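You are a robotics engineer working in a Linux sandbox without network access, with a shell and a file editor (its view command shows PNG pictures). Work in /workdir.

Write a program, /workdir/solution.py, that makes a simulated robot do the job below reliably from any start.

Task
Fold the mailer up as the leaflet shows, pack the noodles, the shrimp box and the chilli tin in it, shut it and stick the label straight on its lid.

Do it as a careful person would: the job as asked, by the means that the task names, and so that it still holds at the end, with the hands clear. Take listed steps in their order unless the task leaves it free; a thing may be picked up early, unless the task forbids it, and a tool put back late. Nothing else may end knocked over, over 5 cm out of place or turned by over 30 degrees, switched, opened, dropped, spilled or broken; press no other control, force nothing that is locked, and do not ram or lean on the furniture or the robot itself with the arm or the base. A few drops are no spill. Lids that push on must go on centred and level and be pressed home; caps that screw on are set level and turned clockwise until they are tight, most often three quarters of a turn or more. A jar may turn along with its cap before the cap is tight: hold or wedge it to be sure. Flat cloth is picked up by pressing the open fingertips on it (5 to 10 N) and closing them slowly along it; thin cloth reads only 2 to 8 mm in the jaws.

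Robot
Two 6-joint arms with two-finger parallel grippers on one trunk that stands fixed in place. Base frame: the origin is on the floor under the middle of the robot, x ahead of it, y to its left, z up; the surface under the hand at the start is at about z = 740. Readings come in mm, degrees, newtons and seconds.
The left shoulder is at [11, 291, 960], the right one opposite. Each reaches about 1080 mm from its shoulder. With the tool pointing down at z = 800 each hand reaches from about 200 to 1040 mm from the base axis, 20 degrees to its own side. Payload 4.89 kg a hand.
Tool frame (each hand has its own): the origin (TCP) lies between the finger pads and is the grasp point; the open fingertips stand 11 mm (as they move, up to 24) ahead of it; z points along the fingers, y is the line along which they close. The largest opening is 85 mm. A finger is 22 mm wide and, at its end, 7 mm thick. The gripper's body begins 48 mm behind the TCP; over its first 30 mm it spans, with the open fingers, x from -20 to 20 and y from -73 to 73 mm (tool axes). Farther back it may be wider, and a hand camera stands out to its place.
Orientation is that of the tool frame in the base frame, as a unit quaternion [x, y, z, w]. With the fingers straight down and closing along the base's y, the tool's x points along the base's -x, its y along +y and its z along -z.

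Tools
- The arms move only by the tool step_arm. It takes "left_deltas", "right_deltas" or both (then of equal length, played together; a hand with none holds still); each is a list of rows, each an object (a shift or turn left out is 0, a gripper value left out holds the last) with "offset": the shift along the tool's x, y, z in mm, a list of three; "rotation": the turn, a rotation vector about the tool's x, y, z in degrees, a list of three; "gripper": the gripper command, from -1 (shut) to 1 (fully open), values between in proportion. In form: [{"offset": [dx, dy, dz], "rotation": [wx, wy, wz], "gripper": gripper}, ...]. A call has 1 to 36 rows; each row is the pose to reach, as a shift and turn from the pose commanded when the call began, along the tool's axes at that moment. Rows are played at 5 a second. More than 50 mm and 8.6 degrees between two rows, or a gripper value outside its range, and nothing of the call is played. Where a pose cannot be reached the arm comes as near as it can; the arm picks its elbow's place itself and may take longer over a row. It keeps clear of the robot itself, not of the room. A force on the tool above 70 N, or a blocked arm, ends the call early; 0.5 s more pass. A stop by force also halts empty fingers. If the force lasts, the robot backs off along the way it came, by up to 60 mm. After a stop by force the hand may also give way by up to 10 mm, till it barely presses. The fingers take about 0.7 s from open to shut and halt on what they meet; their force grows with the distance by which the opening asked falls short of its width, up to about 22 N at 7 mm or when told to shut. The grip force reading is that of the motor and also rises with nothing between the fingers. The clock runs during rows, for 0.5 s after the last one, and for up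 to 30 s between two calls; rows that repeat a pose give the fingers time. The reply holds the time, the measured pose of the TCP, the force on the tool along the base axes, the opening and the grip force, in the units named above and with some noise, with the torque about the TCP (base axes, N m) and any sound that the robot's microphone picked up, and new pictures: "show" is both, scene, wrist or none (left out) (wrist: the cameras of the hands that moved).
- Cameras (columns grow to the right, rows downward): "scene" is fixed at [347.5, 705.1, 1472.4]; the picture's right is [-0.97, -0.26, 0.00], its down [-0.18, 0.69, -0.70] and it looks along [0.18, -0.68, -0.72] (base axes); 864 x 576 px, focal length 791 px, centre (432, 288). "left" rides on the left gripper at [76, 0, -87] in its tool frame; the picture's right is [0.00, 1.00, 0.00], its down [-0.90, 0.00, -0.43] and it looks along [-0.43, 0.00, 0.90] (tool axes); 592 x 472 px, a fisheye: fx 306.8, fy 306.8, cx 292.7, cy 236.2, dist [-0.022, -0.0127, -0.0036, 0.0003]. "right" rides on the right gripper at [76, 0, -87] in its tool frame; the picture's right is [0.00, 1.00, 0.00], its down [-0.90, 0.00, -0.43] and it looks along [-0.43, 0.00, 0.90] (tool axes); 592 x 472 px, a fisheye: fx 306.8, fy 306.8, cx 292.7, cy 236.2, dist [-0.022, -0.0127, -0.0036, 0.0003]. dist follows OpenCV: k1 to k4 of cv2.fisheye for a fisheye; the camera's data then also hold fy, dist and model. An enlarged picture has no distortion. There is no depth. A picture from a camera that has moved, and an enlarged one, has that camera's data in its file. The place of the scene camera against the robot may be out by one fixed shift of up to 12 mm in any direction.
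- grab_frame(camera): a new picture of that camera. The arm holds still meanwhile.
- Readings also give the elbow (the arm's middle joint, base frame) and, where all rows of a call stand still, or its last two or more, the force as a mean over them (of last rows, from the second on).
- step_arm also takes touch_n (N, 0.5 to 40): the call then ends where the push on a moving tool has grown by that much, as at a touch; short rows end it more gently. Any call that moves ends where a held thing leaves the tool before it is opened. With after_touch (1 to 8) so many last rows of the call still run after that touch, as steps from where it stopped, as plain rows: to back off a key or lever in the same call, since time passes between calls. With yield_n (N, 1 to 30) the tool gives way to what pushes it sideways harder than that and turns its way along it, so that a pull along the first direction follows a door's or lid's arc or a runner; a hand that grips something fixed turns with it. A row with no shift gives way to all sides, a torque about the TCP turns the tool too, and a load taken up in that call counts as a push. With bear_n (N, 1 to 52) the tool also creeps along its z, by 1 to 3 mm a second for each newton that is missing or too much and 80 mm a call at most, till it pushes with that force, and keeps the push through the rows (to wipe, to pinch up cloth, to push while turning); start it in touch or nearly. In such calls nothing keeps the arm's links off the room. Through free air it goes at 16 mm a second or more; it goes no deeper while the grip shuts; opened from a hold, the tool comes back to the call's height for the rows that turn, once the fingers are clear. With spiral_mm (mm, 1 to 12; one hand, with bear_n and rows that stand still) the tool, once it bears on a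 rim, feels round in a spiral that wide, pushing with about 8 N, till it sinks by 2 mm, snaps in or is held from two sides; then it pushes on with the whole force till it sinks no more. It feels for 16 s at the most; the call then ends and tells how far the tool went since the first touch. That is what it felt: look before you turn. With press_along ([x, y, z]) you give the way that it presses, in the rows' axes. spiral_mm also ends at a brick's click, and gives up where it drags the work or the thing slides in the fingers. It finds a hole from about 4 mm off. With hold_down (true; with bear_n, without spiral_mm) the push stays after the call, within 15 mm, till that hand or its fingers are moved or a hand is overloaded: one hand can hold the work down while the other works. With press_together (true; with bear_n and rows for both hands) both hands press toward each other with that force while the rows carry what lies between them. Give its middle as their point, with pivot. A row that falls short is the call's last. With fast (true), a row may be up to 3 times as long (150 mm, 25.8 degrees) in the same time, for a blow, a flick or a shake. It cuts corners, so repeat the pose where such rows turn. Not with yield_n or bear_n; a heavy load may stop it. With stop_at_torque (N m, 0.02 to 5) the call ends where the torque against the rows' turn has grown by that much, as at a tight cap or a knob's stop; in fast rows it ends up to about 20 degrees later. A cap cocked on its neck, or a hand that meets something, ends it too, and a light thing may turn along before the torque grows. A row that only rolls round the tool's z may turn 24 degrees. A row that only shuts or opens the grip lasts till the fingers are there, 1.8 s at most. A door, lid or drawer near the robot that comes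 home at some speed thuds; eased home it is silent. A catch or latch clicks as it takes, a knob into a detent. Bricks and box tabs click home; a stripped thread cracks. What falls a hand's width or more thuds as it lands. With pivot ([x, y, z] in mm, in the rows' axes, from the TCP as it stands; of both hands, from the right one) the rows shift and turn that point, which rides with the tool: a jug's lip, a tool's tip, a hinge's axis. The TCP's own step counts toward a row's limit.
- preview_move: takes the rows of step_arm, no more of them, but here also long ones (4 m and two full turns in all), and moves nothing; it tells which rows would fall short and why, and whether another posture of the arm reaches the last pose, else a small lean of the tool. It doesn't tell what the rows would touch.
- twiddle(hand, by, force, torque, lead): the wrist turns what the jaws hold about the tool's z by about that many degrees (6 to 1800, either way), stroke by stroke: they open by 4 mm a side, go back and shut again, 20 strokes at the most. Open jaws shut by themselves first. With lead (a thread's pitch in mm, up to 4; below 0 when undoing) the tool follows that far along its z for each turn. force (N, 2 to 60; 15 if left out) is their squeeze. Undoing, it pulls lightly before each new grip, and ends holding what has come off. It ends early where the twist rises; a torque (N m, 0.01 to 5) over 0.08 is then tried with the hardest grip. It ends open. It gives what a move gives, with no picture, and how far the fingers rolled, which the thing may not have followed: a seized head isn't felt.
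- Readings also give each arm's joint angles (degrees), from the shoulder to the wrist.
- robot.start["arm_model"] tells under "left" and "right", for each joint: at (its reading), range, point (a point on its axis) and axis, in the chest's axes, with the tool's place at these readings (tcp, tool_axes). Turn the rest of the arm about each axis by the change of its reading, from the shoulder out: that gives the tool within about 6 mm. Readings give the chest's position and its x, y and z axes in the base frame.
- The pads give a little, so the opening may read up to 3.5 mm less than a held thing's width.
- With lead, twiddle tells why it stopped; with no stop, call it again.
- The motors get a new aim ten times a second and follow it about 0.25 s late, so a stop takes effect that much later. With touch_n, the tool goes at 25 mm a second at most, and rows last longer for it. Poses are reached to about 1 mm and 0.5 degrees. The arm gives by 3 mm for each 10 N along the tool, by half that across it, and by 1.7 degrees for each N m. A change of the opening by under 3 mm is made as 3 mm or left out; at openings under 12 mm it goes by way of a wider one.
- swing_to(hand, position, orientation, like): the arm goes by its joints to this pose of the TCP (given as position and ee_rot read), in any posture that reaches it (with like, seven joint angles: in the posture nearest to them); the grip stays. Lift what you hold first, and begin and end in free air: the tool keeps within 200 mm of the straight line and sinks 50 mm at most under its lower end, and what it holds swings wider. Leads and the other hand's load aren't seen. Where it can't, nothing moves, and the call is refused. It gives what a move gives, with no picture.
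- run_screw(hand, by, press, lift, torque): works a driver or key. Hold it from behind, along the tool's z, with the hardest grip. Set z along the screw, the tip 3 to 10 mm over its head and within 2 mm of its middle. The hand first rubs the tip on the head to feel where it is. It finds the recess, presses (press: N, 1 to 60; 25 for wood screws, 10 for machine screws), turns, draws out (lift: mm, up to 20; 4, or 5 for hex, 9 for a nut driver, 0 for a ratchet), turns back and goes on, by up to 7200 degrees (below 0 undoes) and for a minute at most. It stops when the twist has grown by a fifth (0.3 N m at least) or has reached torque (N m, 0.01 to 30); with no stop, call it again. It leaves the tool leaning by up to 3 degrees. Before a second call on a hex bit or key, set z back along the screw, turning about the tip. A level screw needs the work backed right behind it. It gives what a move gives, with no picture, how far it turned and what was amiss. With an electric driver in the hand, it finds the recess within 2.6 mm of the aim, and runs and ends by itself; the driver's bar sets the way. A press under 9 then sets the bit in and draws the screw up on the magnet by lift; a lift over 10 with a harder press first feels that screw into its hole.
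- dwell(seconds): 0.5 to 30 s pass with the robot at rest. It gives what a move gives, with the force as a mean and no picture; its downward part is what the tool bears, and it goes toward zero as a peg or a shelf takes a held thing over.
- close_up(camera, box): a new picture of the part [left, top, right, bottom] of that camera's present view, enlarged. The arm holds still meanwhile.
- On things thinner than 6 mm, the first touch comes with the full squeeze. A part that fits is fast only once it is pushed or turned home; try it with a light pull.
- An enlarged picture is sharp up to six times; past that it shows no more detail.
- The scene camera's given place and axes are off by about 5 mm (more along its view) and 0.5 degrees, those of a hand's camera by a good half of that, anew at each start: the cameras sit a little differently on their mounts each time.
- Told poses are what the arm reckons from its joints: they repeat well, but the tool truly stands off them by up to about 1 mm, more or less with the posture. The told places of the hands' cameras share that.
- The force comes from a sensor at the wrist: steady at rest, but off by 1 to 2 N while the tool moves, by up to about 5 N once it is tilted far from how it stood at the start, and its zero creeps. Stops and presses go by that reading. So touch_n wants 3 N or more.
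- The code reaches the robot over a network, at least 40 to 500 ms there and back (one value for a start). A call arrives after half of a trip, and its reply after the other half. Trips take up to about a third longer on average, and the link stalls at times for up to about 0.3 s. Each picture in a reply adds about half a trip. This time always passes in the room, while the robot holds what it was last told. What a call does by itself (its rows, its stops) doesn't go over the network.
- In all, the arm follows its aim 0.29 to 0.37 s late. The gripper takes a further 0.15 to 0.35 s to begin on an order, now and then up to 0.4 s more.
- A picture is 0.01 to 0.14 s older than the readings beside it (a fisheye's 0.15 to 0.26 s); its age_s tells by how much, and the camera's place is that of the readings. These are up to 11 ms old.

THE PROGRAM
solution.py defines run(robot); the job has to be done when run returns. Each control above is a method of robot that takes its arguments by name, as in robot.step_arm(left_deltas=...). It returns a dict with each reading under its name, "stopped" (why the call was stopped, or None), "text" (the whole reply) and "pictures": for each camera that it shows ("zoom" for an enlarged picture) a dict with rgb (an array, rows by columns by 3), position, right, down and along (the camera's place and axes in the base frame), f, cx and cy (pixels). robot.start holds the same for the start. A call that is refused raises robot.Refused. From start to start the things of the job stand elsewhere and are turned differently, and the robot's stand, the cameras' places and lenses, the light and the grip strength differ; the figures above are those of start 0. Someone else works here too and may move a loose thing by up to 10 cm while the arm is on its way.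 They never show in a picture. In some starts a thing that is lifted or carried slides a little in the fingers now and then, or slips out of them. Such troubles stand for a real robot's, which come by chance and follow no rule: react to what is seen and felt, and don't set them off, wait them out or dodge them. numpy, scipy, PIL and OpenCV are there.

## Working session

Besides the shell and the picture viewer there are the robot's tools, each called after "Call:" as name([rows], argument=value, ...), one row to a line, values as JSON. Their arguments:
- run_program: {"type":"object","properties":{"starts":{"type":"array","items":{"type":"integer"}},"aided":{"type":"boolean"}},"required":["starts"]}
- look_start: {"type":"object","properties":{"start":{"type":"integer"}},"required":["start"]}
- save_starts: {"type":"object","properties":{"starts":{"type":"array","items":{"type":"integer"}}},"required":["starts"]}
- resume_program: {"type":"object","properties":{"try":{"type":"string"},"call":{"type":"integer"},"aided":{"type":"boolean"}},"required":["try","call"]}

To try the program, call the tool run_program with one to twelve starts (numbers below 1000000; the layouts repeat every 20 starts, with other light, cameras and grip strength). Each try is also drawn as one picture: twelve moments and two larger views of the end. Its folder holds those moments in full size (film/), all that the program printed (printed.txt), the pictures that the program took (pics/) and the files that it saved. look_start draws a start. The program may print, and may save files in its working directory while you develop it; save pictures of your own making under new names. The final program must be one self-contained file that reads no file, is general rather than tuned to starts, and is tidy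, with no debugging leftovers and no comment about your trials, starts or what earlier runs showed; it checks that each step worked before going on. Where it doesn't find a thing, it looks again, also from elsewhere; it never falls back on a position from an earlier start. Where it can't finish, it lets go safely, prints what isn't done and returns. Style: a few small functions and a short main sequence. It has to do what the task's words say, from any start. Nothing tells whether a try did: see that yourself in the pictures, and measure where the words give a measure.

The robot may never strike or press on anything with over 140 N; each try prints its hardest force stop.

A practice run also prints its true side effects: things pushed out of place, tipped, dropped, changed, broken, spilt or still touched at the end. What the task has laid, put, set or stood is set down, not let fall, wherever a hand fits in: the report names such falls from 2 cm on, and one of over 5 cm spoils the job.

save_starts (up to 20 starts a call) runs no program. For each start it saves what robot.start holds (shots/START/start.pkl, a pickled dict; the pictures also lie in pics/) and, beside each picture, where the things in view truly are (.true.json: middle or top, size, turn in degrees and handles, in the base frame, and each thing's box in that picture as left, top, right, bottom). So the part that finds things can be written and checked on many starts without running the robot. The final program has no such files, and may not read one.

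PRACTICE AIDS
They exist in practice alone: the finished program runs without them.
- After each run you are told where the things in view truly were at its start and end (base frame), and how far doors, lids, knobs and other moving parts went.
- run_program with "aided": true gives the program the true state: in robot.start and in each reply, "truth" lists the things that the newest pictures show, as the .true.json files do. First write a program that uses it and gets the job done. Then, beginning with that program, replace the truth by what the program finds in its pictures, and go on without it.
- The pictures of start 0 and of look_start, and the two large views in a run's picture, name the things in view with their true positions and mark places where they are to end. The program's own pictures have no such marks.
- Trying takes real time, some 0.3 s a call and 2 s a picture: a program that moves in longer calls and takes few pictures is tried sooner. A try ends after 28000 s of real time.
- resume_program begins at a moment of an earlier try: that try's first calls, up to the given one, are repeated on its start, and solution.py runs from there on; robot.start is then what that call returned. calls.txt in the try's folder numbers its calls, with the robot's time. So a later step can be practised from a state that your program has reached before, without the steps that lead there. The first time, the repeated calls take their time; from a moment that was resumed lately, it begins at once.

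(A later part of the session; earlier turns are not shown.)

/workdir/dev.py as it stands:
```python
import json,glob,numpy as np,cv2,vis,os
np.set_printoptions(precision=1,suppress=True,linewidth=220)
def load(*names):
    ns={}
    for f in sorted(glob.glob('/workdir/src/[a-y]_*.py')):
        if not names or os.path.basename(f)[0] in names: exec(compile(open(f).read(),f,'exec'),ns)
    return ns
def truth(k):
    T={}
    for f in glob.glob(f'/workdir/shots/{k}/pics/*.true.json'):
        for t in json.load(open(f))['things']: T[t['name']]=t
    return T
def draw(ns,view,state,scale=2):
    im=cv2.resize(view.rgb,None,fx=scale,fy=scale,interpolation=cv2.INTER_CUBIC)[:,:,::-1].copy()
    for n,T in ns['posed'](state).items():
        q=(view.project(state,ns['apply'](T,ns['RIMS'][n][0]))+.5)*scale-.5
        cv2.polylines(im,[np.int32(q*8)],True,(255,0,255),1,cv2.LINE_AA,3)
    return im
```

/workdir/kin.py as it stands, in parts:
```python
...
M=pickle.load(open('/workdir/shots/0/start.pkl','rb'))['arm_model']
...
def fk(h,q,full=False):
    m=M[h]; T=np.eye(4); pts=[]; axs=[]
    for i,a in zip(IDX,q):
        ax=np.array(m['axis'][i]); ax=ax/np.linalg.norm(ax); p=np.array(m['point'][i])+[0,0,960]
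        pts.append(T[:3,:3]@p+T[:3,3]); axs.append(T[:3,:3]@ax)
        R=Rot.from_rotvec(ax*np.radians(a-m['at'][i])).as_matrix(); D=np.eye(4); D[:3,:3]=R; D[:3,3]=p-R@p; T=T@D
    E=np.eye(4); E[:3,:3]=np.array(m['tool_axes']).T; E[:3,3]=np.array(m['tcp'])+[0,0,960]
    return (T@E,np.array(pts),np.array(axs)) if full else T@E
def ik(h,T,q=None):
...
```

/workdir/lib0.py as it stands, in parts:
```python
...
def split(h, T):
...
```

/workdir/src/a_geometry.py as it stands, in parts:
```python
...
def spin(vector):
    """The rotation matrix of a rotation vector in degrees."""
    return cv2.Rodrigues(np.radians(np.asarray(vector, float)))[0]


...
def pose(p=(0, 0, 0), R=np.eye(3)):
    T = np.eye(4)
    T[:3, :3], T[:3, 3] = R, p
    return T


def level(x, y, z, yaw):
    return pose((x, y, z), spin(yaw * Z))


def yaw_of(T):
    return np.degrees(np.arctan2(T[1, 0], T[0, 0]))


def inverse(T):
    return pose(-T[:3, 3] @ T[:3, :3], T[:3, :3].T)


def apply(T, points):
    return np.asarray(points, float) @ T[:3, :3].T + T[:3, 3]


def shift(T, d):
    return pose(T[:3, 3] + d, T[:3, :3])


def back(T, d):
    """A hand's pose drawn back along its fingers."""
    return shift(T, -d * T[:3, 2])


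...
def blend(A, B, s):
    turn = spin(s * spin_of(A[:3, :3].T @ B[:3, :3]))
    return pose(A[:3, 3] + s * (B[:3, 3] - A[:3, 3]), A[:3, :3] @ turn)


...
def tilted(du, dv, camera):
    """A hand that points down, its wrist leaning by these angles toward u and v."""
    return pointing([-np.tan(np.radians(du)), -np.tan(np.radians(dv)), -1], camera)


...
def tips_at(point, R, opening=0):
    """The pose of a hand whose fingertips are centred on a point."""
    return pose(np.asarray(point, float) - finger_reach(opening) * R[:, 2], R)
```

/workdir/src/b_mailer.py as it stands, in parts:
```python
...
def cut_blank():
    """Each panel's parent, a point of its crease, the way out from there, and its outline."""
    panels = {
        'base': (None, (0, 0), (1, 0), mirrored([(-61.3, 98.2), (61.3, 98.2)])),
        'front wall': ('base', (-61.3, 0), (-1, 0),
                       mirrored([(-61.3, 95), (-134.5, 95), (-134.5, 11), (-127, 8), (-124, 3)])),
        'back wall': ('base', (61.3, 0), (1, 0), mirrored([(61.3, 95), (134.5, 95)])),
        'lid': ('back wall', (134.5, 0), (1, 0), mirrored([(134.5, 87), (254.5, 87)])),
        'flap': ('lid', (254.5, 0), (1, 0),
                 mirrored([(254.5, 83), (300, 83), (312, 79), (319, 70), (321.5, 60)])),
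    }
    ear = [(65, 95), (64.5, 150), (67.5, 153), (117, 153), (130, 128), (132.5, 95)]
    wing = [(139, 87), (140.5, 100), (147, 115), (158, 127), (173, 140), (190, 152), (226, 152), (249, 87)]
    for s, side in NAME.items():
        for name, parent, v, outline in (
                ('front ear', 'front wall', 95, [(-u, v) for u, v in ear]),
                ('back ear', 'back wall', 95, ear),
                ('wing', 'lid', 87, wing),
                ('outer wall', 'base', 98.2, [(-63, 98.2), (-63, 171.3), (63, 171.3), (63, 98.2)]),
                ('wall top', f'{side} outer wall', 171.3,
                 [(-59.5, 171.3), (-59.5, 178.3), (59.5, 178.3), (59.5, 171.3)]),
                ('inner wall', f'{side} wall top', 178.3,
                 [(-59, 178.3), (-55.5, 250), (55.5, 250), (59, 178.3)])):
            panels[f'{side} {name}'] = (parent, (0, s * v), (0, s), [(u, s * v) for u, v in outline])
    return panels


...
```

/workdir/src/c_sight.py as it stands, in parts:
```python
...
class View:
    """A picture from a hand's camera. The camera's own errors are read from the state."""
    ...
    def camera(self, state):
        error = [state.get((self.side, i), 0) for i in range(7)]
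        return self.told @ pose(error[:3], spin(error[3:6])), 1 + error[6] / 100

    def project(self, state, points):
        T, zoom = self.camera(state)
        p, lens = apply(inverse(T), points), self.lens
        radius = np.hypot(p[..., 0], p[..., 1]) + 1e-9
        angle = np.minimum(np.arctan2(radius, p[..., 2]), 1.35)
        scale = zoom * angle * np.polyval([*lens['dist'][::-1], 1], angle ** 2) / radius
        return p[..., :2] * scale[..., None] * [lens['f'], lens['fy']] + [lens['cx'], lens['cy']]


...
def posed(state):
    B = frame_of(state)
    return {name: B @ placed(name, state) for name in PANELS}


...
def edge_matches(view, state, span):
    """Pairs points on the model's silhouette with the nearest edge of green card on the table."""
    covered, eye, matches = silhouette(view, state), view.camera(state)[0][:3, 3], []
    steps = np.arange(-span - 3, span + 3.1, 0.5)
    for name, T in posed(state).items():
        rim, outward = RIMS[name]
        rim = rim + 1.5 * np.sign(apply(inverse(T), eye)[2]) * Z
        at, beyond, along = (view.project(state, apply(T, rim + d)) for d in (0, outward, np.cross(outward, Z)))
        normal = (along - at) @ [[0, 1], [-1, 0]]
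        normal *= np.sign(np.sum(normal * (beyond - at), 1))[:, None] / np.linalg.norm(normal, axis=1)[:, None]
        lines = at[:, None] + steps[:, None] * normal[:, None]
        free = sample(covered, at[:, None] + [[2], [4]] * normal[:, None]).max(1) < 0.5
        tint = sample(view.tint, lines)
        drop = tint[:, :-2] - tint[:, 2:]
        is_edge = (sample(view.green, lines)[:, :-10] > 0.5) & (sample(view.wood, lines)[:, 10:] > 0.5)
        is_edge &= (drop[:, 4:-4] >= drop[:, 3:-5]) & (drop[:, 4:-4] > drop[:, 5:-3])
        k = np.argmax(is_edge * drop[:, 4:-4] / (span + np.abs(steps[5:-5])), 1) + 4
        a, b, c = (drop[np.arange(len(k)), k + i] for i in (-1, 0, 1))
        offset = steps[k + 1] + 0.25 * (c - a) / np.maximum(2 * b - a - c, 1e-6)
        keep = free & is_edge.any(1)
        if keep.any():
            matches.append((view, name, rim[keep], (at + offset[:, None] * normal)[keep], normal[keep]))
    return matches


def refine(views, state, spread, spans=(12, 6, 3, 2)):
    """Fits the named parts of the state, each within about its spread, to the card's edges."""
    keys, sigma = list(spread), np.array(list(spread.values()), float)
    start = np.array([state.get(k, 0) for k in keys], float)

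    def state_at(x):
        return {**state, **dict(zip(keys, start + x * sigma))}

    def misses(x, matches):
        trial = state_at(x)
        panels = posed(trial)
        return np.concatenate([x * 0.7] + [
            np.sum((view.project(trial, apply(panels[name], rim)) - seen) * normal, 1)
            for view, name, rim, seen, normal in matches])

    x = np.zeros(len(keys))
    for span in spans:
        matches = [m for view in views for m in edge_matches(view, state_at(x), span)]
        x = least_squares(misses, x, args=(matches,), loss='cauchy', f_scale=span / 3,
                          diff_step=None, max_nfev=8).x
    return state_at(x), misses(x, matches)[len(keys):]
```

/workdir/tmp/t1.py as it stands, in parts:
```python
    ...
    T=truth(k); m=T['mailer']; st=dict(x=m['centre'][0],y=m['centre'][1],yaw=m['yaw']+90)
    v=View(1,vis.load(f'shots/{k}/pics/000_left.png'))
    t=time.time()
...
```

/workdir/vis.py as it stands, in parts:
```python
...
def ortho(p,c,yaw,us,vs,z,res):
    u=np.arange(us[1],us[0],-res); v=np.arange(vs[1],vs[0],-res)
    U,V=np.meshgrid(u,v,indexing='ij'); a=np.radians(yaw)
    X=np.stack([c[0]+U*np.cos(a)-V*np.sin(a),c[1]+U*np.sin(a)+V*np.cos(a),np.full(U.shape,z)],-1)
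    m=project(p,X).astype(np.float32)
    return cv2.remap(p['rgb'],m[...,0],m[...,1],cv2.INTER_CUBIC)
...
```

```bash
cd /workdir && python3 - <<'EOF'
import re
s=open('src/c_sight.py').read()
s=s.replace("""        error = [state.get((self.side, i), 0) for i in range(7)]
        return self.told @ pose(error[:3], spin(error[3:6])), 1 + error[6] / 100
""","""        error = [state.get((self.side, i), 0) for i in range(6)]
        return self.told @ pose(error[:3], spin(error[3:]))
""").replace("""        T, zoom = self.camera(state)
        p, lens = apply(inverse(T), points), self.lens
""","""        p, lens = apply(inverse(self.camera(state)), points), self.lens
""").replace("scale = zoom * angle","scale = angle").replace("view.camera(state)[0][:3, 3]","view.camera(state)[:3, 3]").replace(""",
                          diff_step=None, max_nfev=8).x""",", max_nfev=8).x")
open('src/c_sight.py','w').write(s)
EOF
cat > tmp/t2.py <<'EOF'
import sys; sys.path.insert(0,'/workdir')
from dev import *
ns=load(); globals().update(ns)
acc={}
for k in range(20):
    T=truth(k); m=T['mailer']; st=dict(x=m['centre'][0],y=m['centre'][1],yaw=m['yaw']+90)
    v=View(1,vis.load(f'shots/{k}/pics/000_left.png'))
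    s,r=refine([v],st,{(1,i):[5,5,5,1,1,1][i] for i in range(6)},(20,12,6,3,2))
    P=posed(s)
    for _,name,rim,seen,normal in edge_matches(v,s,3):
        R,O=RIMS[name]
        for p,q,n in zip(rim,seen,normal):
            i=np.argmin(np.linalg.norm(R[:,:2]-p[:2],axis=1))
            a=v.project(s,apply(P[name],p)); b=v.project(s,apply(P[name],p+O[i]))
            nm=name.replace('left ','').replace('right ','')
            acc.setdefault((nm,tuple(np.round(O[i,:2]*[1,np.sign(p[1])],2)+0)),[]).append((p[0],abs(p[1]),(q-a)@n/((b-a)@n)))
for k in sorted(acc):
    a=np.array(acc[k])
    if len(a)<8: continue
    o=np.argsort(a[:,0]*abs(k[1][1])+a[:,1]*abs(k[1][0])*.999)
    print(k[0],np.array(k[1]),len(a),*[np.median(c,0) for c in np.array_split(a[o],3 if len(a)>60 else 1)])
EOF
python3 tmp/t2.py
```

```text
back ear [0. 1.] 397 [ 74.9 153.   -0.3] [ 94.7 153.   -0.2] [109.6 153.   -0.3]
back ear [0.9 0.5] 232 [126.8 134.2   0.2] [122.4 142.6   0.1] [118.1 150.9  -0.3]
back ear [1.  0.1] 270 [132.  102.1   0.4] [131.2 111.5   0.4] [130.5 120.9   0.4]
flap [0. 1.] 338 [262.1  83.   -0.4] [277.2  83.   -0.4] [292.4  83.   -0.4]
flap [0.3 0.9] 108 [302.   82.3  -0.2] [306.   81.    0.3] [310.   79.7  -0. ]
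flap [0.8 0.6] 72 [317.2  72.2   0.7] [315.5  74.5   0.4] [313.8  76.8   0.3]
flap [1.  0.2] 72 [320.9  62.5   0.5] [320.2  65.    0.6] [319.6  67.5   0.8]
flap [1. 0.] 421 [321.5   7.5   0.3] [321.5  27.5   0.3] [321.5  50.    0.3]
front ear [-1.   0.1] 120 [-132.   102.1    0.2] [-131.2  111.5    0.2] [-130.5  120.9    0.3]
front ear [-0.9  0.5] 102 [-127.8  132.2    0.2] [-123.5  140.5   -0. ] [-120.2  146.8   -0.4]
front ear [0. 1.] 221 [-104.6  153.    -0.2] [-89.8 153.   -0.3] [-74.9 153.   -0.4]
front wall [-1.  0.] 313 [-134.5   23.4    0. ] [-134.5   53.     0.1] [-134.5   82.6    0. ]
front wall [-0.9 -0.5] 17 [-125.5    5.5   -0. ]
front wall [-0.4 -0.9] 32 [-130.8    9.5   -0.3]
inner wall [-1.   0.1] 360 [-58.4 191.1  -0.3] [-57.4 211.6  -0.1] [-56.1 237.2   0.1]
inner wall [0. 1.] 763 [-32.8 250.    1. ] [  7.6 250.   -0.1] [ 37.8 250.    1.4]
inner wall [1.  0.1] 539 [ 58.4 191.1  -0.1] [ 57.4 211.6   0.1] [ 56.1 237.2   0.2]
lid [0. 1.] 47 [252.   87.    1.2]
lid [1. 0.] 30 [254.5  84.5   0.7]
outer wall [-1.  0.] 111 [-63.  154.2  -0.2] [-63.  159.1  -0.1] [-63.  168.9  -0.3]
outer wall [0. 1.] 53 [-55.4 171.3   1.2]
outer wall [1. 0.] 156 [ 63.  154.2   0. ] [ 63.  164.    0.1] [ 63.  168.9   0. ]
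wall top [-1.  0.] 29 [-59.5 174.8  -0.7]
wall top [1. 0.] 38 [ 59.5 174.8  -0.7]
wing [-1.   0.1] 37 [140.2  97.8   0.6]
wing [-0.9  0.4] 120 [141.6 102.5   0.5] [143.8 107.5   0.5] [145.9 112.5  -0.1]
wing [-0.7  0.7] 120 [148.8 117.   -0.2] [152.5 121.    0.3] [156.2 125.    0.3]
wing [-0.7  0.8] 160 [159.9 128.6   0.5] [167.4 135.1   0.7] [171.1 138.4   0.5]
wing [-0.6  0.8] 160 [175.1 141.5   0.6] [183.6 147.5   0.5] [187.9 150.5   0.1]
wing [0. 1.] 278 [197.7 152.   -0.7] [208.  152.   -0.6] [218.3 152.   -0.7]
wing [0.9 0.3] 538 [244.9  98.6  -0.3] [236.7 121.8  -0.4] [230.1 140.4  -0.6]
```

```bash
cd /workdir && sed -i 's/(190, 152), (226, 152), (249, 87)/(189, 151.4), (225.6, 151.4), (248.8, 87)/; s/(67.5, 153), (117, 153), (130, 128), (132.5, 95)/(67.5, 152.7), (116.8, 152.7), (130.3, 128), (132.8, 95)/' src/b_mailer.py && cat > tmp/t3.py <<'EOF'
import sys; sys.path.insert(0,'/workdir')
from dev import *
ns=load(); globals().update(ns)
rows=[];ims=[]
for k in range(20):
    T=truth(k); p=vis.load(f'shots/{k}/pics/000_scene.png')
    im=vis.ortho(p,(0,0),0,(150,1150),(-750,750),740,4)
    ims.append(im)
    r,g,b=cv2.split(np.float32(im)); wood=(r>1.06*g)&(g>1.2*b)&(r>60)
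    wood=cv2.morphologyEx(np.uint8(wood),cv2.MORPH_OPEN,np.ones((3,3)))
    pts=[]
    for j in range(60,315):
        i=np.flatnonzero(wood[:,j])
        if len(i) and i[-1]<245: pts.append((1150-4*i[-1]-2,750-4*j))
    pts=np.array(pts); best=max(((np.sum(np.abs(pts[:,0]-x0-t*pts[:,1])<4),x0,t) for x0 in range(220,520,2) for t in np.arange(-.3,.3,.005)))
    E=level(best[1],0,740,-np.degrees(np.arctan(best[2])))
    def rel(n):
        t=T[n]; q=apply(inverse(E),t['centre']); return q[0],q[1],t['yaw']+90-yaw_of(E)
    if 'goods board' not in T: T['goods board']=dict(centre=[470,-334,745],yaw=86)
    L=rel('label'); Bd=rel('goods board'); M=rel('mailer')
    fc=apply(level(L[0],L[1],0,L[2]),[[-46,-46,0],[-14,-59,0],[97,-59,0]])[:,:2]
    bc=apply(level(Bd[0],Bd[1],0,(Bd[2]+90)%180-90),[[-130,75,0],[130,75,0]])[:,:2]
    print(k,'edge',best[1],round(yaw_of(E)),best[0],'M',np.round(M),'L',np.round(L),'corners',*np.round(fc),'board',*np.round(bc))
    rows.append((best[1],yaw_of(E)))
json.dump(rows,open('tmp/edges.json','w'))
cv2.imwrite('tmp/m.png',np.vstack([np.hstack(ims[i:i+5]) for i in range(0,20,5)])[:,:,::-1])
EOF
python3 tmp/t3.py
```

```text
0 edge 286 0 214 M [157.  -1.  -3.] L [232. 290.  33.] corners [218. 226.] [252. 233.] [345. 294.] board [  60. -309.] [ 318. -285.]
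1 edge 378 1 100 M [127.  10.  19.] L [266. 366. -16.] corners [209. 334.] [236. 313.] [343. 283.] board [  81. -331.] [ 320. -228.]
2 edge 352 0 126 M [112.  37.  21.] L [238. 419.   7.] corners [198. 368.] [231. 359.] [341. 372.] board [  57. -316.] [ 300. -224.]
3 edge 372 0 174 M [180. -31.  28.] L [257. 339. -34.] corners [194. 327.] [213. 298.] [305. 236.] board [  87. -307.] [ 347. -301.]
4 edge 296 0 124 M [117.  52.  -6.] L [254. 433.  32.] corners [239. 369.] [273. 375.] [368. 434.] board [  50. -199.] [ 308. -228.]
5 edge 328 0 105 M [180.  63. -37.] L [245. 422. -16.] corners [188. 391.] [215. 369.] [322. 338.] board [  45. -223.] [ 305. -229.]
6 edge 378 0 109 M [231.  80.  29.] L [207. 401. -19.] corners [149. 372.] [175. 350.] [280. 314.] board [  40. -280.] [ 298. -242.]
7 edge 376 0 112 M [126.  58.  22.] L [246. 394.  -6.] corners [195. 353.] [226. 337.] [336. 325.] board [  77. -275.] [ 334. -235.]
8 edge 276 0 174 M [164.  50. -26.] L [258. 467.  -1.] corners [211. 422.] [243. 408.] [354. 406.] board [  68. -206.] [ 327. -230.]
9 edge 392 0 114 M [ 97. -84.  12.] L [191. 296.  17.] corners [161. 239.] [195. 236.] [301. 267.] board [  85. -381.] [ 341. -332.]
10 edge 284 0 119 M [125.  31. -15.] L [231. 368. -31.] corners [168. 352.] [189. 325.] [284. 268.] board [  69. -309.] [ 322. -249.]
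11 edge 482 0 109 M [103.  97.  -1.] L [180. 495. -20.] corners [121. 467.] [146. 444.] [251. 407.] board [  44. -231.] [ 304. -216.]
12 edge 416 1 146 M [152.  29.  24.] L [224. 399.  18.] corners [195. 341.] [229. 338.] [335. 373.] board [ 131. -257.] [ 387. -300.]
13 edge 470 0 166 M [144. -86. -13.] L [255. 303.  -4.] corners [206. 260.] [237. 245.] [348. 237.] board [  47. -385.] [ 286. -283.]
14 edge 330 0 184 M [123.  35.  11.] L [218. 468. -13.] corners [163. 434.] [191. 414.] [299. 389.] board [  96. -222.] [ 356. -218.]
15 edge 330 0 148 M [112.  98.  11.] L [258. 449.  12.] corners [223. 394.] [257. 388.] [365. 411.] board [  97. -200.] [ 357. -192.]
16 edge 388 0 182 M [171.  69. -30.] L [184. 435.  -7.] corners [133. 395.] [163. 378.] [273. 365.] board [  37. -206.] [ 297. -205.]
17 edge 274 0 86 M [141.  64.  -1.] L [184. 400.  -1.] corners [137. 355.] [169. 341.] [280. 339.] board [  72. -250.] [ 331. -268.]
18 edge 280 0 252 M [183. 115. -24.] L [203. 461.  22.] corners [178. 401.] [212. 401.] [315. 442.] board [  48. -287.] [ 286. -182.]
19 edge 518 13 27 M [ 37. 110. -10.] L [207. 458. -34.] corners [143. 446.] [162. 417.] [254. 354.] board [-103. -228.] [ 157. -216.]
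```

View /workdir/tmp/m.png

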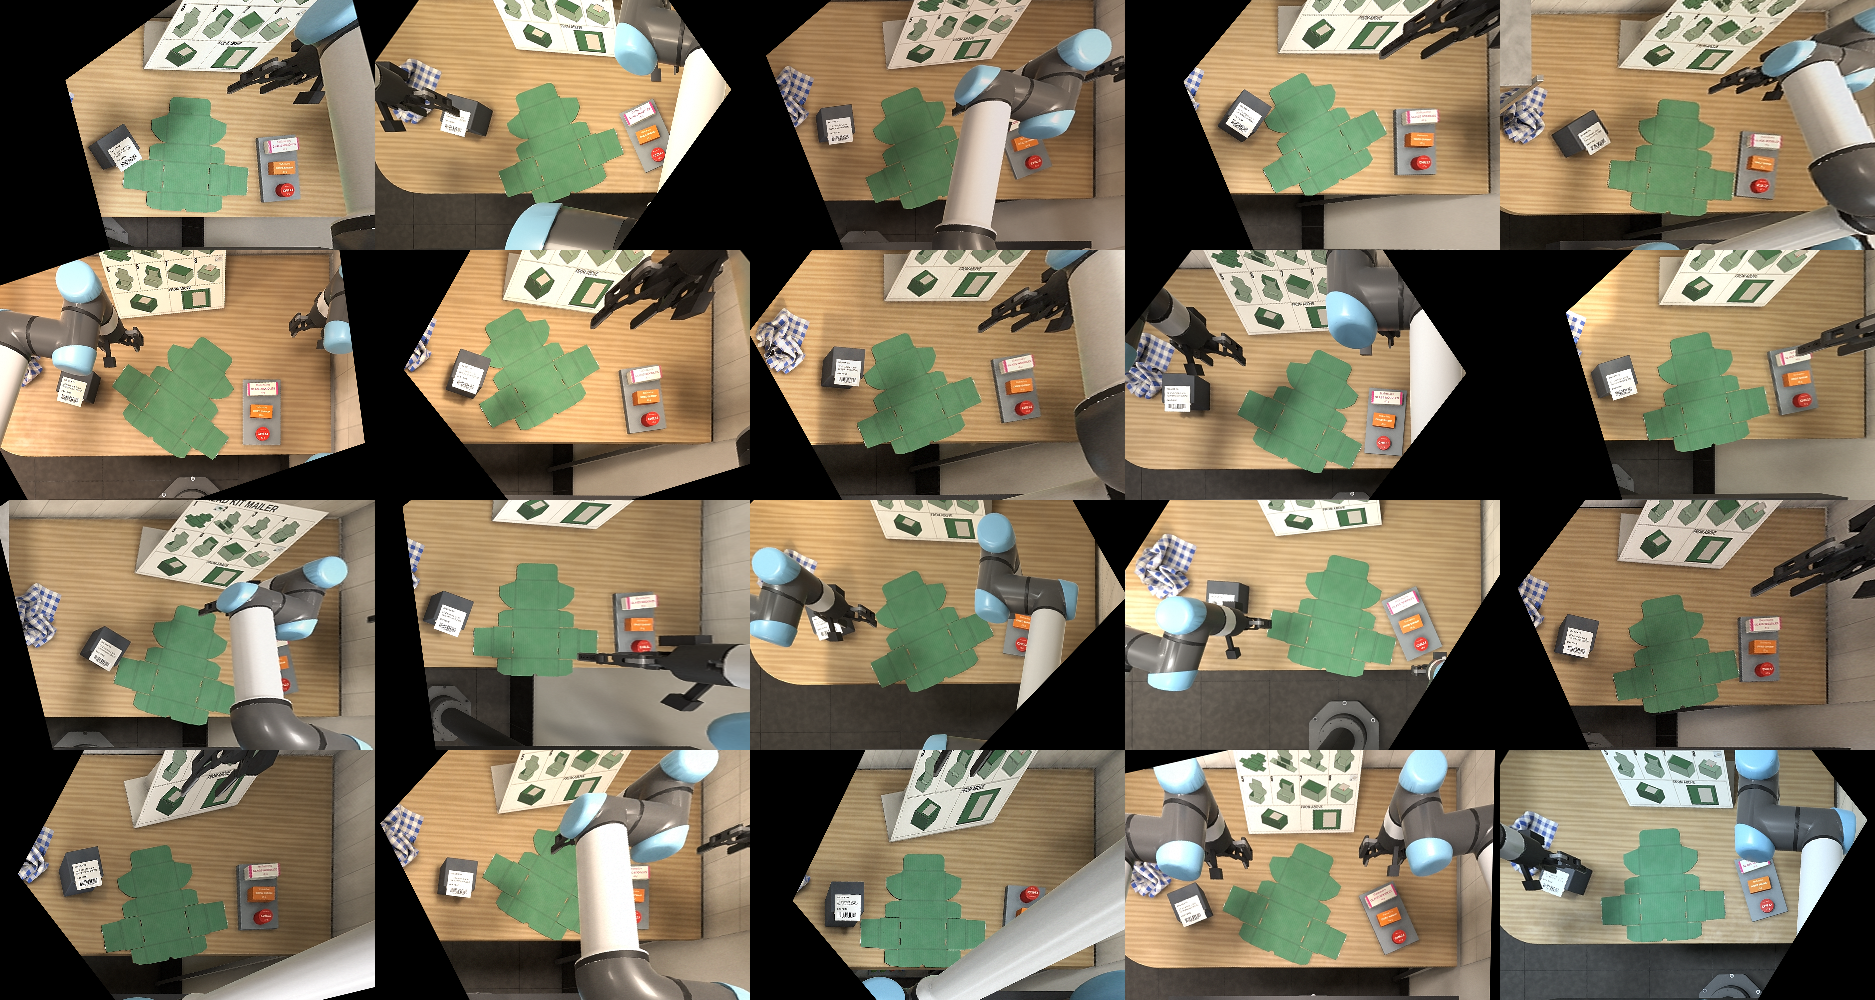

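```bash
cd /workdir && for r in 015 016 017 031; do echo "== $r"; sed -n '/^def run/,$p' runs/${r}_start0/solution.py; cut -c1-220 runs/${r}_start0/printed.txt | head -24; done; sed -n '/^def roll_side/,/^def show/p' runs/032_start0/solution.py;  sed -n '/^def run/,$p' runs/032_start0/solution.py; cut -c1-250 runs/032_start0/printed.txt
```

```text
== 015
def run(robot):
    b=Bot(robot); B=frame((443,-2),-3.3)
    hold(b,'left',B,(35,20),leaning(X,0,Y),85,10)
    R=b.cmd['left'][:3,:3]
    b.move(left=shift(b.cmd['left'],(-42,0,0)),step=8,bear_n=10,press_along=(R.T@-Z).tolist()); print(inb(B,b,'left',(0,0,11)),fb(B,b,'left'))
    rise(b,'left',60)
    B=true_box(b,('left','scene'))
    hold(b,'left',B,(48,20),leaning(X,20,X),85,20)
    R=leaning(-X,18,X); name='front wall'
    P=lambda th,c=0:B@against(name,{name:th},(-118,-30),R,c)
    b.fly(right=shift(P(0),(-8,0,130)),grip=0); b.move(right=[shift(P(0),(-8,0,30)),shift(P(0),(-8,0,-3))],step=20)
    b.move(right=[P(t) for t in range(0,131,5)])
    for th in (135,140,145,150,155):
        b.move(right=P(th),hold=3); b.look('left'); print(th,fb(B,b,'right'),b.angles())
    b.move(right=[P(t) for t in range(150,59,-10)]); rise(b,'right')
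    true_box(b,('left','scene'))
[-4.9 17.2  2.1] [3.8 0.4 8. ]
box [411.7  -3.7] -2.7 tilt 0 {}
  stopped: stopped in row 6 (right hand): the force on the tool passed its limit at 70 N (the reading
  stopped: stopped in row 3 (right hand): the force on the tool passed its limit at 108 N (the readin
135 [-0.5 -0.3 -0.2] {'back wall': 0.7, 'left back ear': 0.6, 'front wall': -2.0, 'left front ear': 0.9, 'right front ear': 1.1}
140 [-0.8 -0.3 -0.4] {'back wall': 0.7, 'left back ear': 0.6, 'front wall': -2.0, 'left front ear': 0.9, 'right front ear': 1.1}
145 [-0.2 -0.3 -0.1] {'back wall': 0.7, 'left back ear': 0.6, 'front wall': -2.0, 'left front ear': 0.9, 'right front ear': 1.1}
150 [-0.5 -0.3  0.1] {'back wall': 0.7, 'left back ear': 0.6, 'front wall': -2.0, 'left front ear': 0.9, 'right front ear': 1.1}
155 [-0.7 -0.   0.3] {'back wall': 0.7, 'left back ear': 0.6, 'front wall': -2.0, 'left front ear': 0.9, 'right front ear': 1.1}
box [410.7   1.8] 0.1 tilt 1 {'back wall': 0.7, 'left back ear': 0.6, 'front wall': -2.0, 'left front ear': 0.9}
== 016
def run(robot):
    b=Bot(robot); B=frame((443,-2),-3.3)
    hold(b,'left',B,(35,20),leaning(X,0,Y),85,10)
    R=b.cmd['left'][:3,:3]
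    b.move(left=shift(b.cmd['left'],(-52,0,0)),step=8,bear_n=10,press_along=(R.T@-Z).tolist()); print(inb(B,b,'left',(0,0,11)),fb(B,b,'left'))
    rise(b,'left',60)
    B=true_box(b,('left','scene'))
    hold(b,'left',B,(48,20),leaning(X,20,X),85,20)
    R=leaning(-X,18,X); name='front wall'
    P=lambda th,c=0:B@against(name,{name:th},(-118,-30),R,(-134.5,-30),c)
    b.fly(right=shift(P(0),(-8,0,130)),grip=0); b.move(right=shift(P(0),(-8,0,30))); b.move(right=shift(P(0),(-8,0,-3)),step=4,touch_n=8)
    b.move(right=[P(t) for t in range(0,131,5)])
    for th in (135,140,145,150,155):
        b.move(right=P(th),hold=3); b.look('left'); print(th,fb(B,b,'right'),b.angles())
    b.move(right=[P(t) for t in range(150,59,-10)]); rise(b,'right')
    true_box(b,('left','scene'))
[-14.3  17.2   1.9] [ 4.   1.  10.6]
box [405.6  -3.4] -2.5 tilt 0 {}
135 [-3.3 -0.   0.5] {'back wall': 2.9, 'left outer wall': 0.7, 'front wall': 132.2, 'right outer wall': 0.7, 'left front ear': -1.4, 'right front ear': -1.4}
140 [-5.2  0.3  2.2] {'back wall': 2.8, 'left outer wall': 0.6, 'front wall': 137.0, 'right outer wall': 0.6, 'left front ear': -4.4, 'right front ear': -4.4}
145 [-7.2 -0.5  2.9] {'back wall': 2.7, 'left outer wall': 0.6, 'front wall': 141.2, 'right outer wall': 0.6, 'left front ear': -13.2, 'right front ear': -13.2}
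150 [-7.6 -0.7  5.5] {'back wall': 2.7, 'left outer wall': 0.6, 'front wall': 145.0, 'right outer wall': 0.6, 'left front ear': -22.7, 'right front ear': -22.7}
155 [-8.5 -1.2  7.9] {'back wall': 2.7, 'left outer wall': 0.6, 'front wall': 150.3, 'right outer wall': 0.6, 'left front ear': -40.1, 'right front ear': -40.1}
box [410.4  -4. ] -1.9 tilt 0 {'back wall': 2.7, 'front wall': 86.7, 'left outer wall': 0.6, 'left front ear': -17.2, 'right outer wall': 0.6, 'right front ear': -17.2}
== 017
def run(robot):
    b=Bot(robot); rise(b,'left',120)
    B=true_box(b,('left','scene')); fw=b.angles()['front wall']
    hold(b,'left',B,(100,30),leaning(X+Y,25,X+Y),0,20)
    G=pinch_front(b,'right',B,-40,fw)
    g=np.linalg.inv(B)@G; hinge=np.array([-61.3,0,1.5])
    def up(t):
        return B@shift(g,apply(turned(np.eye(4),(61.3,0,1.5),Y,t),hinge)-hinge)
    for t in (10,20,30,42):
        b.move(right=[up(t-5),up(t)],hold=3); print(t,fb(B,b,'right'),fb(B,b,'left'))
    b.look('scene'); print(b.angles(),b.truth['mailer'])
    b.move(right=[up(t) for t in (38,34,30,26)]); b.move(left=shift(b.cmd["left"],(0,0,120))); b.move(right=[up(t) for t in range(25,-1,-5)],hold=2); print(fb(B,b,"right")); let_go(b,"right")
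    B=true_box(b,('left','scene')); a0=b.angles()['back wall']
    hold(b,'right',B,(0,-215),leaning(-Y,8,-Y),85,25)
    R0=leaning(Y,55,-Y); R1=leaning(X+Y,35,-Y)
    def P(t,R,spot,c=0): return B@against('tuck flap',{'back wall':t},spot,R,(spot[0],83),c)
    S=P(a0-3,R0,(285,65))
    b.fly(left=shift(S,B[:3,:3]@[0,45,120]),grip=0); b.move(left=[shift(S,B[:3,:3]@[0,45,10]),S],step=20)
    b.move(left=[P(t,R0,(285,65)) for t in np.arange(a0,100,5)],hold=3); print(fb(B,b,'left')); b.look('scene'); print(b.angles())
    path=[P(100+25*s,mix(R0,R1,s),(285,65-15*s)) for s in np.linspace(0,1,8)]
    path+=[P(125+7*s,R1,(285-168*s,50-60*s)) for s in np.linspace(0,1,8)]
    b.move(left=path,hold=3); print(fb(B,b,'left')); b.look('scene'); print(b.angles())
    for t in (140,146,152):
        b.move(left=P(t,R1,(117,-10)),hold=3,step=4); print(t,fb(B,b,'left')); b.look('scene'); print(b.angles())
    b.move(left=[P(t,mix(R1,leaning(X+Y*.5,55,-Y),(150-t)/40),(117,-10)) for t in range(150,79,-5)])
    b.move(left=shift(b.cmd['left'],B[:3,:3]@[60,40,80])); rise(b,'right',120)
    true_box(b,('left','right','scene'))
box [409.2  -4. ] -2.0 tilt 3 {'back wall': 2.6, 'front wall': 86.6, 'right front ear': -17.2, 'left front ear': -17.2}
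pinch 2.8 [ 1.1  0.9 -0.1]
10 [ 2.3  0.7 -2.2] [-6.   1.1 19.5]
20 [ 3.2  0.9 -4.3] [-5.8  1.1 19.8]
30 [ 2.7  0.4 -5. ] [-3.8  1.9 19.3]
42 [ 1.8  0.7 -5.8] [-4.3  1.7 20.5]
{'back wall': 39.3, 'front wall': 44.5, 'right front ear': -17.2, 'left outer wall': 0.6, 'left front ear': -17.2, 'lid': 2.8} {'name': 'mailer', 'centre': [425.0, -5.0, 786.0], 'size': [196.0, 123.0, 3.0], 'yaw': -92.0,
[0.4 0.3 0.3]
box [410.2  -4. ] -2.0 tilt 13 {'front wall': 81.7, 'right front ear': -17.2, 'back wall': 12.9, 'left front ear': -17.2}
[-0.4  1.1  0.1]
{'front wall': 81.7, 'right front ear': -17.2, 'back wall': 12.7, 'right outer wall': 2.3, 'lid': 9.4, 'left front ear': -17.2, 'right wall top': 1.5, 'right inner wall': 1.3, 'right back ear': -1.0, 'tuck flap': 0.6}
[ 0.6 -0.6  1.3]
{'front wall': 81.7, 'right front ear': -17.2, 'back wall': 128.6, 'lid': 1.1, 'left front ear': -17.2, 'right back ear': -1.1, 'tuck flap': 0.6}
140 [ 2.4 -0.2  1.9]
{'front wall': 81.7, 'right front ear': -17.2, 'back wall': 135.9, 'left back ear': -1.9, 'lid': 1.1, 'left front ear': -17.2, 'right back ear': -2.0, 'tuck flap': 0.6}
146 [ 3.3 -0.3  6.6]
{'front wall': 81.7, 'right front ear': -17.2, 'back wall': 140.2, 'left back ear': -7.6, 'lid': 1.0, 'left front ear': -17.2, 'right back ear': -7.6, 'tuck flap': 0.6}
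152 [ 6.4  0.4 10.4]
{'front wall': 81.7, 'right front ear': -17.2, 'back wall': 144.3, 'left back ear': -16.8, 'lid': 1.1, 'left front ear': -17.2, 'right back ear': -16.8, 'tuck flap': 0.6}
box [407.3  -3.9] -1.8 tilt 0 {'lid': 1.0, 'tuck flap': 0.6, 'right back ear': -5.1, 'back wall': 80.7, 'right front ear': -17.2}
== 031
def run(robot):
    b=Bot(robot)
    B=frame((410.2,-4),-2.0); R1=leaning(X+Y,35,-Y)
    def P(t,R,spot,c=0): return B@against('tuck flap',{'back wall':t},spot,R,(spot[0],83),c)
    for t in (152,157,162):
        b.move(left=P(t,R1,(117,-10)),hold=3,step=4); show(b,B,t)
    b.move(left=[P(t,mix(R1,leaning(X+Y*.5,55,-Y),(150-t)/40),(117,-10)) for t in range(150,79,-5)])
    b.move(left=shift(b.cmd['left'],B[:3,:3]@[60,40,80])); rise(b,'right',120)
    B=true_box(b,('left','right','scene')); A={'front wall':81.7,**b.angles()}
    G=B@front_grip('left',45,A['front wall'],30); over(b,'left',shift(G,-70*G[:3,2])); pinch(b,'left',G)
    W={'front wall':88,'back wall':85}
    for s in (-1,1):
        h,g=side_name(s),side_name(-s)
        grip=front_grip(g,-45*s,W['front wall'],30)
        if s>0:
            pinch(b,g,B@front_grip(g,-45*s,91,30)); let_go(b,h)
            B=shift(B,(0,-100,0))
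        b.go(g,shift(B@grip,-Z),step=20)
        fold_ear(b,B,s,1,W,-6); fold_ear(b,B,s,-1,W,-20)
        raise_side(b,B,s,grip)
        if s<0: nudge_lid(b,B,s)
        show(b,B,'raised')
        roll_side(b,B,s)
        W={'front wall':89,'back wall':91}
    let_go(b,'right'); true_box(b,('left','right','scene'))
152 L [ 17.4 -10.2  37.4] [ 7.1 -0.1 12.1] R [   0.7 -213.1   -9.7] [-3.2 -0.3 24.3] Bwall=145.1 Fwall=81.7
157 L [ 15.3 -10.1  34.5] [ 7.7 -2.3 17. ] R [   0.7 -213.1   -9.7] [-3.1 -0.1 24.6] Bwall=149.0 Fwall=81.7
162 L [ 13.6 -10.2  31.6] [ 9.2 -4.9 21.4] R [   0.7 -213.1   -9.7] [-2.8  0.2 24.5] Bwall=152.4 Fwall=78.3
box [407.3  -3.9] -1.8 tilt 0 {'tuck flap': 0.6, 'back wall': 88.7, 'right back ear': -19.7, 'right front ear': -17.2}
pinch 2.8 [-0.4  0.4  0.7]
raised L [-62.4  45.3  47.8] [-1.1 -0.2  3.6] R [ -10.1 -130.5  126.3] [-1.2 -0.8 -0.3] Fwall=88.2 ROwall=74.0 Bwall=86.0
opened L [-62.2  45.9  47.7] [-0.8  2.7  2.7] R [  -2.7 -107.7  104.2] [-0.5 -1.6  0.8] RIwall=13.8 RWtop=23.9 Fwall=88.2 ROwall=90.3
rolled L [-62.2  45.2  47.7] [-0.9 -0.9  2.1] R [ 21.8 -94.7  28.9] [-2.5  0.7  1.4] ROwall=89.9 RWtop=98.9 RIwall=38.6 Fwall=88.1 Bwall=86.0
loose L [-58.2  41.3  48.1] [  3.6 -13.5  -1.3] R [ 20.3 -90.7  29.9] [-6.3 13.3  2.2] RIwall=66.2 ROwall=89.3 RWtop=96.5 Fwall=91.0 Bwall=86.0
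bear L [-58.2  41.3  48. ] [  3.8 -13.1  -2.2] R [ 22.5 -89.7  24.7] [-3.4 13.4 14.4] RIwall=67.1 ROwall=89.3 RWtop=95.9 Fwall=90.9 Bwall=86.0
shut L [-58.4  41.3  48. ] [  3.2 -12.9  -2.1] R [ 22.4 -90.1  24.7] [-3.4  9.7 16.6] RIwall=75.1 ROwall=89.2 RWtop=90.0 Fwall=90.8 Bwall=86.0
press L [-58.5  41.4  48. ] [  4.1 -13.4  -3. ] R [ 22.2 -90.1  18.9] [-5.9 10.3 46.9] RIwall=80.9 ROwall=89.2 RWtop=85.9 Fwall=90.7 Bwall=86.0
loose L [-59.9  42.9  48.2] [-1.8 -7.5  2.7] R [ 17.6 -96.   22.9] [-2.   7.  -0.7] ROwall=89.3 RIwall=94.6 RWtop=76.5 Fwall=90.9 Bwall=86.0
bear L [-59.4  43.   47.6] [ 0.1 -7.9  0.4] R [ 18.  -95.5  20.1] [-0.9  4.9 19.2] ROwall=89.3 RIwall=94.6 RWtop=76.5 Fwall=91.0 Bwall=86.0
shut L [-59.8  42.8  47.7] [-1.7 -7.9  0.5] R [ 17.5 -97.2  20.3] [-3.8  5.2 19.8] RIwall=109.7 ROwall=90.0 RWtop=70.4 Fwall=91.0 Bwall=85.9
press heard: click, click L [-60.9  43.   47.5] [-3.5 -6.7  1.4] R [ 17.8 -97.2  17.9] [-3.3  1.8 42.2] RIwall=90.0 ROwall=89.7 RWtop=90.3 Fwall=91.1 Bwall=87.9
up L [-59.4  44.8  47.9] [-0.7 -0.4  0.7] R [ 13.4 -98.   93.8] [-1.4 -0.2 -0.4] RWtop=91.5 Fwall=91.1 ROwall=89.6 RIwall=87.9
pinch 2.8 [0.5 0.4 0.7]
raised L [-10.  130.3 126.6] [-1.3  1.2 -0.5] R [-62.5 -45.   47.4] [-0.6 -0.2  3.7] LIwall=6.7 Fwall=89.2 RWtop=91.5 LWtop=7.3 RIwall=87.9 ROwall=89.6 LOwall=74.0
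opened L [ -2.2 108.3 103.3] [-0.4  1.6  0.7] R [-62.4 -45.1  47.4] [-0.5 -0.6  4.3] LIwall=12.4 LWtop=28.8 Fwall=89.2 RWtop=91.5 RIwall=87.9 ROwall=89.6 LOwall=90.3
rolled L [21.8 94.5 29.1] [-1.6 -0.7  1.3] R [-62.3 -44.6  47.4] [-0.2  0.6  3.4] LOwall=89.5 LWtop=98.7 LIwall=34.6 Fwall=89.2 RWtop=91.5 RIwall=87.9 ROwall=89.6
loose L [21.4 92.7 28.9] [-2.1 -6.4 -0.3] R [-58.9 -43.2  47.5] [0.9 6.5 2.6] LIwall=65.7 LOwall=89.3 LWtop=96.9 Fwall=90.9 RWtop=91.5 RIwall=88.0 ROwall=89.6 Bwall=89.2
bear L [21.8 92.4 25.6] [-2.2 -3.5 16. ] R [-58.8 -43.2  47.4] [1.2 6.8 2.4] LIwall=66.5 LOwall=89.3 LWtop=96.3 Fwall=90.9 RWtop=91.5 RIwall=88.0 ROwall=89.6 Bwall=89.2
shut L [21.7 92.7 25.5] [-2.6 -2.  16.3] R [-58.8 -43.2  47.4] [1.7 6.7 1.8] LIwall=70.5 LOwall=89.3 LWtop=93.4 Fwall=90.9 RWtop=91.5 RIwall=88.0 ROwall=89.6 Bwall=89.2
def roll_side(b, B, s):
    h, g = side_name(s), side_name(-s)
    at = lambda *a: B @ roll_pose(s, *a)
    b.go(h, at(90, 45), step=15); b.go(h, at(90, 45), grip=85, hold=1); show(b, B, 'opened')
    R = tilted(-30, 0); C = B @ pose(np.array([22, s * 94.7, 28]) - 24 * R[:, 2], R)
    b.go(h, [at(90, p) for p in range(60, 136, 15)] + [C]); show(b, B, 'rolled')
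    b.go(g, shift(B @ front_grip(g, -s * 45, 92, 30), -Z))
    for i in range(3):
        b.go(h, C, grip=22, hold=2); show(b, B, 'loose')
        press(b, h, 18, hold=6); show(b, B, 'bear')
        r = b.go(h, b.cmd[h], grip=0, hold=2); show(b, B, 'shut')
        if 'click' in r['text']: break
        r = press(b, h, 45, hold=10); show(b, B, 'press')
        if 'click' in r['text']: break
    else: raise RuntimeError('no click')
    b.go(h, shift(b.at(h), Z), grip=40, hold=2); rise(b, h, 80); show(b, B, 'up')

def show(b, B, t, cams=('scene',)):
def run(robot):
    b=Bot(robot); s=1; h,g='left','right'
    B=frame((407.3,-103.9),-1.8)
    R = tilted(-30, 0); C = lambda z,w=94.7: B @ pose(np.array([22, s * w, z]) - 24 * R[:, 2], R)
    b.go(g, shift(B @ front_grip(g, -s * 45, 92, 30), -2*Z))
    b.go(h,C(20)); b.go(h,C(20),grip=26,hold=1); show(b,B,'loose')
    for z,w in ((24,99),(28,102),(32,105),(35,105)):
        b.go(h,C(z,w),hold=1); show(b,B,z)
    b.go(h,C(35,95),grip=0,hold=3); show(b,B,'shut'); print(b.last['left_grip_width'])
    r = press(b, h, 45, hold=10); show(b, B, 'press')
    b.go(h, shift(b.at(h), Z), grip=40, hold=2); rise(b, h, 80); show(b, B, 'up')
loose L [21.1 92.3 20.3] [-3.5 -5.7  1.9] R [-59.2 -43.5  47.2] [1.3 6.2 3.5] LOwall=89.3 LWtop=94.9 Fwall=91.0 RWtop=91.5 RIwall=88.0 ROwall=89.6 Bwall=89.2
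  stopped: stopped in row 2 (left hand): the held thing left the tool; the commanded pose is now the 
24 L [20.7 95.4 23.3] [-0.3 -2.2  0.4] R [-58.8 -41.8  47.8] [-1.2  2.7  1. ] LOwall=89.2 LWtop=90.3 Fwall=90.9 RWtop=91.5 RIwall=88.0 ROwall=89.6 Bwall=89.2
28 L [21.4 99.9 27.8] [-2.3 -6.5 -1.6] R [-58.2 -40.2  49. ] [0.4 6.9 3.5] LOwall=89.2 LWtop=88.1 Fwall=90.9 RWtop=91.5 RIwall=88.0 ROwall=89.6 Bwall=89.2
32 L [ 21.5 102.3  31.7] [-2.  -6.7 -2.1] R [-58.2 -40.2  49.6] [0.3 6.7 4.6] LOwall=89.2 LWtop=84.3 Fwall=90.9 RWtop=91.5 RIwall=88.0 ROwall=89.6 Bwall=89.2
35 L [ 21.6 103.2  34.5] [-1.  -4.7 -2. ] R [-58.5 -40.5  49.7] [-0.7  6.   5. ] LOwall=89.2 LWtop=83.1 Fwall=90.9 RWtop=91.5 RIwall=88.0 ROwall=89.6 Bwall=89.2
shut L [23.9 98.4 33.3] [ 2.9  9.3 -0.1] R [-59.5 -45.1  48.6] [-3.7 -8.1  3. ] LOwall=90.0 LWtop=70.3 Fwall=91.0 RWtop=91.5 RIwall=88.0 ROwall=89.6 Bwall=89.2
9.6
press heard: click, click L [23.4 97.5 18.9] [-1.3 14.8 43.4] R [-59.8 -44.9  47.4] [-2.5 -6.7 -1.4] LOwall=90.3 LWtop=91.0 Fwall=91.0 RWtop=91.5 RIwall=88.0 ROwall=89.6 Bwall=89.2
up L [18.2 97.3 93.1] [-0.1  1.  -0.6] R [-58.8 -42.4  48.1] [-0.9 -0.1  0.4] LWtop=91.5 Fwall=91.0 RWtop=91.5 RIwall=88.0 LOwall=89.6 ROwall=89.6
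```

```bash
cd /workdir && cat > tmp/t4.py <<'EOF'
import sys; sys.path.insert(0,'/workdir')
from dev import *
import kin
ns=load(); globals().update(ns)
print([kin.M['left']['range'][i] for i in kin.IDX])
for k in (0,3,4,8,10,11,13,14,17,18):
    t=truth(k)['label']; L=level(*t['centre'],t['yaw']+90); out=[]
    for dip in (30,45,55):
        R=tilted(dip-90,0,Y); G=L@shift(back(tips_at((-15.3,35,0),R),11),(-28,0,0))
        q=None
        A=tips_at((500,300,1000),tilted(0,0,Y)); q,e=kin.ik('left',A)
        for s in np.linspace(0,1,8): q,e=kin.ik('left',blend(A,G,s),q)
        E,P,_=kin.fk('left',q,True)
        out+=[dip,np.round(q),round(e,2),np.round(P[3])]
    print(k,*out)
EOF
python3 tmp/t4.py; python3 - <<'EOF'
import pickle
s=pickle.load(open('/workdir/shots/0/start.pkl','rb')); print(s['arm_model']['left'])
EOF
grep -h -o "stopped in row[^']*" /workdir/runs/0*/printed.txt | cut -c1-330 | sort | uniq | awk 'length>120' | head -5
```

```text
[[-170.0, 170.0], [-95.0, 112.0], [2.0, 164.0], [-66.0, 273.0], [-170.0, 170.0], [-175.0, 175.0]]
0 30 [ 27.  42. 147. 230. 139. -49.] 0.0 [253. 312. 888.] 45 [ 20.  24. 149. 204. 125. -46.] 0.0 [263. 337. 960.] 55 [ 15.  14. 148. 187. 115. -48.] 0.0 [ 276.  354. 1000.]
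3 30 [ -38.   37.  143.  209.   35. -146.] 0.0 [269. 572. 906.] 45 [ -31.   24.  139.  186.   50. -147.] 0.0 [308. 562. 972.] 55 [ -26.   19.  135.  173.   60. -145.] 0.0 [ 342.  552. 1009.]
4 30 [ -7.  52. 154. 264. 111. -77.] 0.0 [220. 433. 869.] 45 [-11.  29. 156. 228. 104. -75.] 0.0 [230. 447. 943.] 55 [-14.  15. 153. 202. 100. -75.] 0.0 [246. 459. 986.]
8 30 [ -65.   65.  166.  267.   38. -138.] 0.0 [100. 488. 896.] 45 [ -53.   24.  163.  217.   55. -134.] 0.0 [140. 515. 960.] 55 [ -46.    9.  157.  192.   65. -131.] 0.0 [176. 530. 999.]
10 30 [ -59.   27.  163.  191.   30. -179.] 0.0 [132. 524. 952.] 45 [ -48.   11.  158.  180.   46. -165.] 0.0 [170. 532. 992.] 55 [ -40.    5.  153.  170.   57. -158.] 0.0 [ 205.  534. 1020.]
11 30 [ -50.   39.  137.  207.   36. -143.] 0.0 [258. 641. 902.] 45 [ -44.   27.  134.  184.   51. -145.] 0.0 [297. 637. 970.] 55 [ -39.   22.  129.  171.   60. -144.] 0.0 [ 333.  634. 1008.]
13 30 [-11.  45. 133. 237.  77. -98.] 0.0 [371. 473. 868.] 45 [ -9.  33. 131. 208.  81. -99.] 0.0 [398. 468. 941.] 55 [  -8.   27.  126.  188.   83. -100.] 0.0 [426. 466. 985.]
14 30 [ -64.   41.  161.  223.   32. -155.] 0.0 [125. 537. 917.] 45 [ -54.   18.  156.  195.   49. -149.] 0.0 [165. 554. 975.] 55 [ -47.   10.  151.  180.   60. -145.] 0.0 [ 201.  564. 1009.]
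17 30 [-102.  230.  165.  371.   32.  152.] 0.12 [  88.  326. 1006.] 45 [ -58.   31.  179.  234.   54. -141.] 0.07 [ 79. 437. 984.] 55 [ -48.   -3.  172.  193.   64. -133.] 0.0 [ 101.  455. 1000.]
18 30 [ -52.  112.  168.  336.   64. -106.] 0.0 [ 71. 423. 870.] 45 [ -41.   54.  173.  270.   77. -104.] 0.0 [108. 452. 942.] 55 [ -37.   11.  167.  212.   81. -102.] 0.0 [138. 470. 986.]
{'at': [20.63, 29.78, 0.0, 76.17, 105.96, 90.01, 20.64], 'range': [[-170.0, 170.0], [-95.0, 112.0], [0.0, 0.0], [2.0, 164.0], [-66.0, 273.0], [-170.0, 170.0], [-175.0, 175.0]], 'point': [[60.0, 420.0, 0.0], [11.4, 290.8, 0.0], [11.4, 290.8, 0.0], [255.1, 339.1, 368.9], [607.8, 206.3, 261.1], [563.1, 87.4, 261.1], [656.7, 52.2, 161.1]], 'axis': [[0.0, 0.0, -1.0], [0.3523, 0.9359, 0.0], [0.0, 0.0, 0.0], [0.3523, 0.9359, 0.0], [-0.3523, -0.9359, 0.0], [0.9359, -0.3523, 0.0001], [-0.0002, 0.0, 1.0]], 'slides': [False, False, False, False, False, False, False], 'tcp': [656.7, 52.2, 19.1], 'tool_axes': [[-1.0, -0.0001, -0.0002], [-0.0001, 1.0, 0.0], [0.0002, 0.0, -1.0]]}
stopped in row 10 (right hand): the force on the tool changed by as much as was asked; the commanded pose now lies on the row
stopped in row 14 (right hand): the force on the tool changed by as much as was asked; the commanded pose now lies on the row
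stopped in row 3 (right hand): the force on the tool changed by as much as was asked; the commanded pose now lies on the row
stopped in row 4 (left hand): the force on the too 0.0 [-1.  -1.2 -0.2] [459.2 290.5 861.2] ([519.0, 289.0, 815.0], -57.0, 0, [814.0, 816.0]) ([342.0, 196.0, 791.0], -68.0)
stopped in row 5 (left hand): the force on the tool changed by as much as was asked; the commanded pose now lies on the row
```

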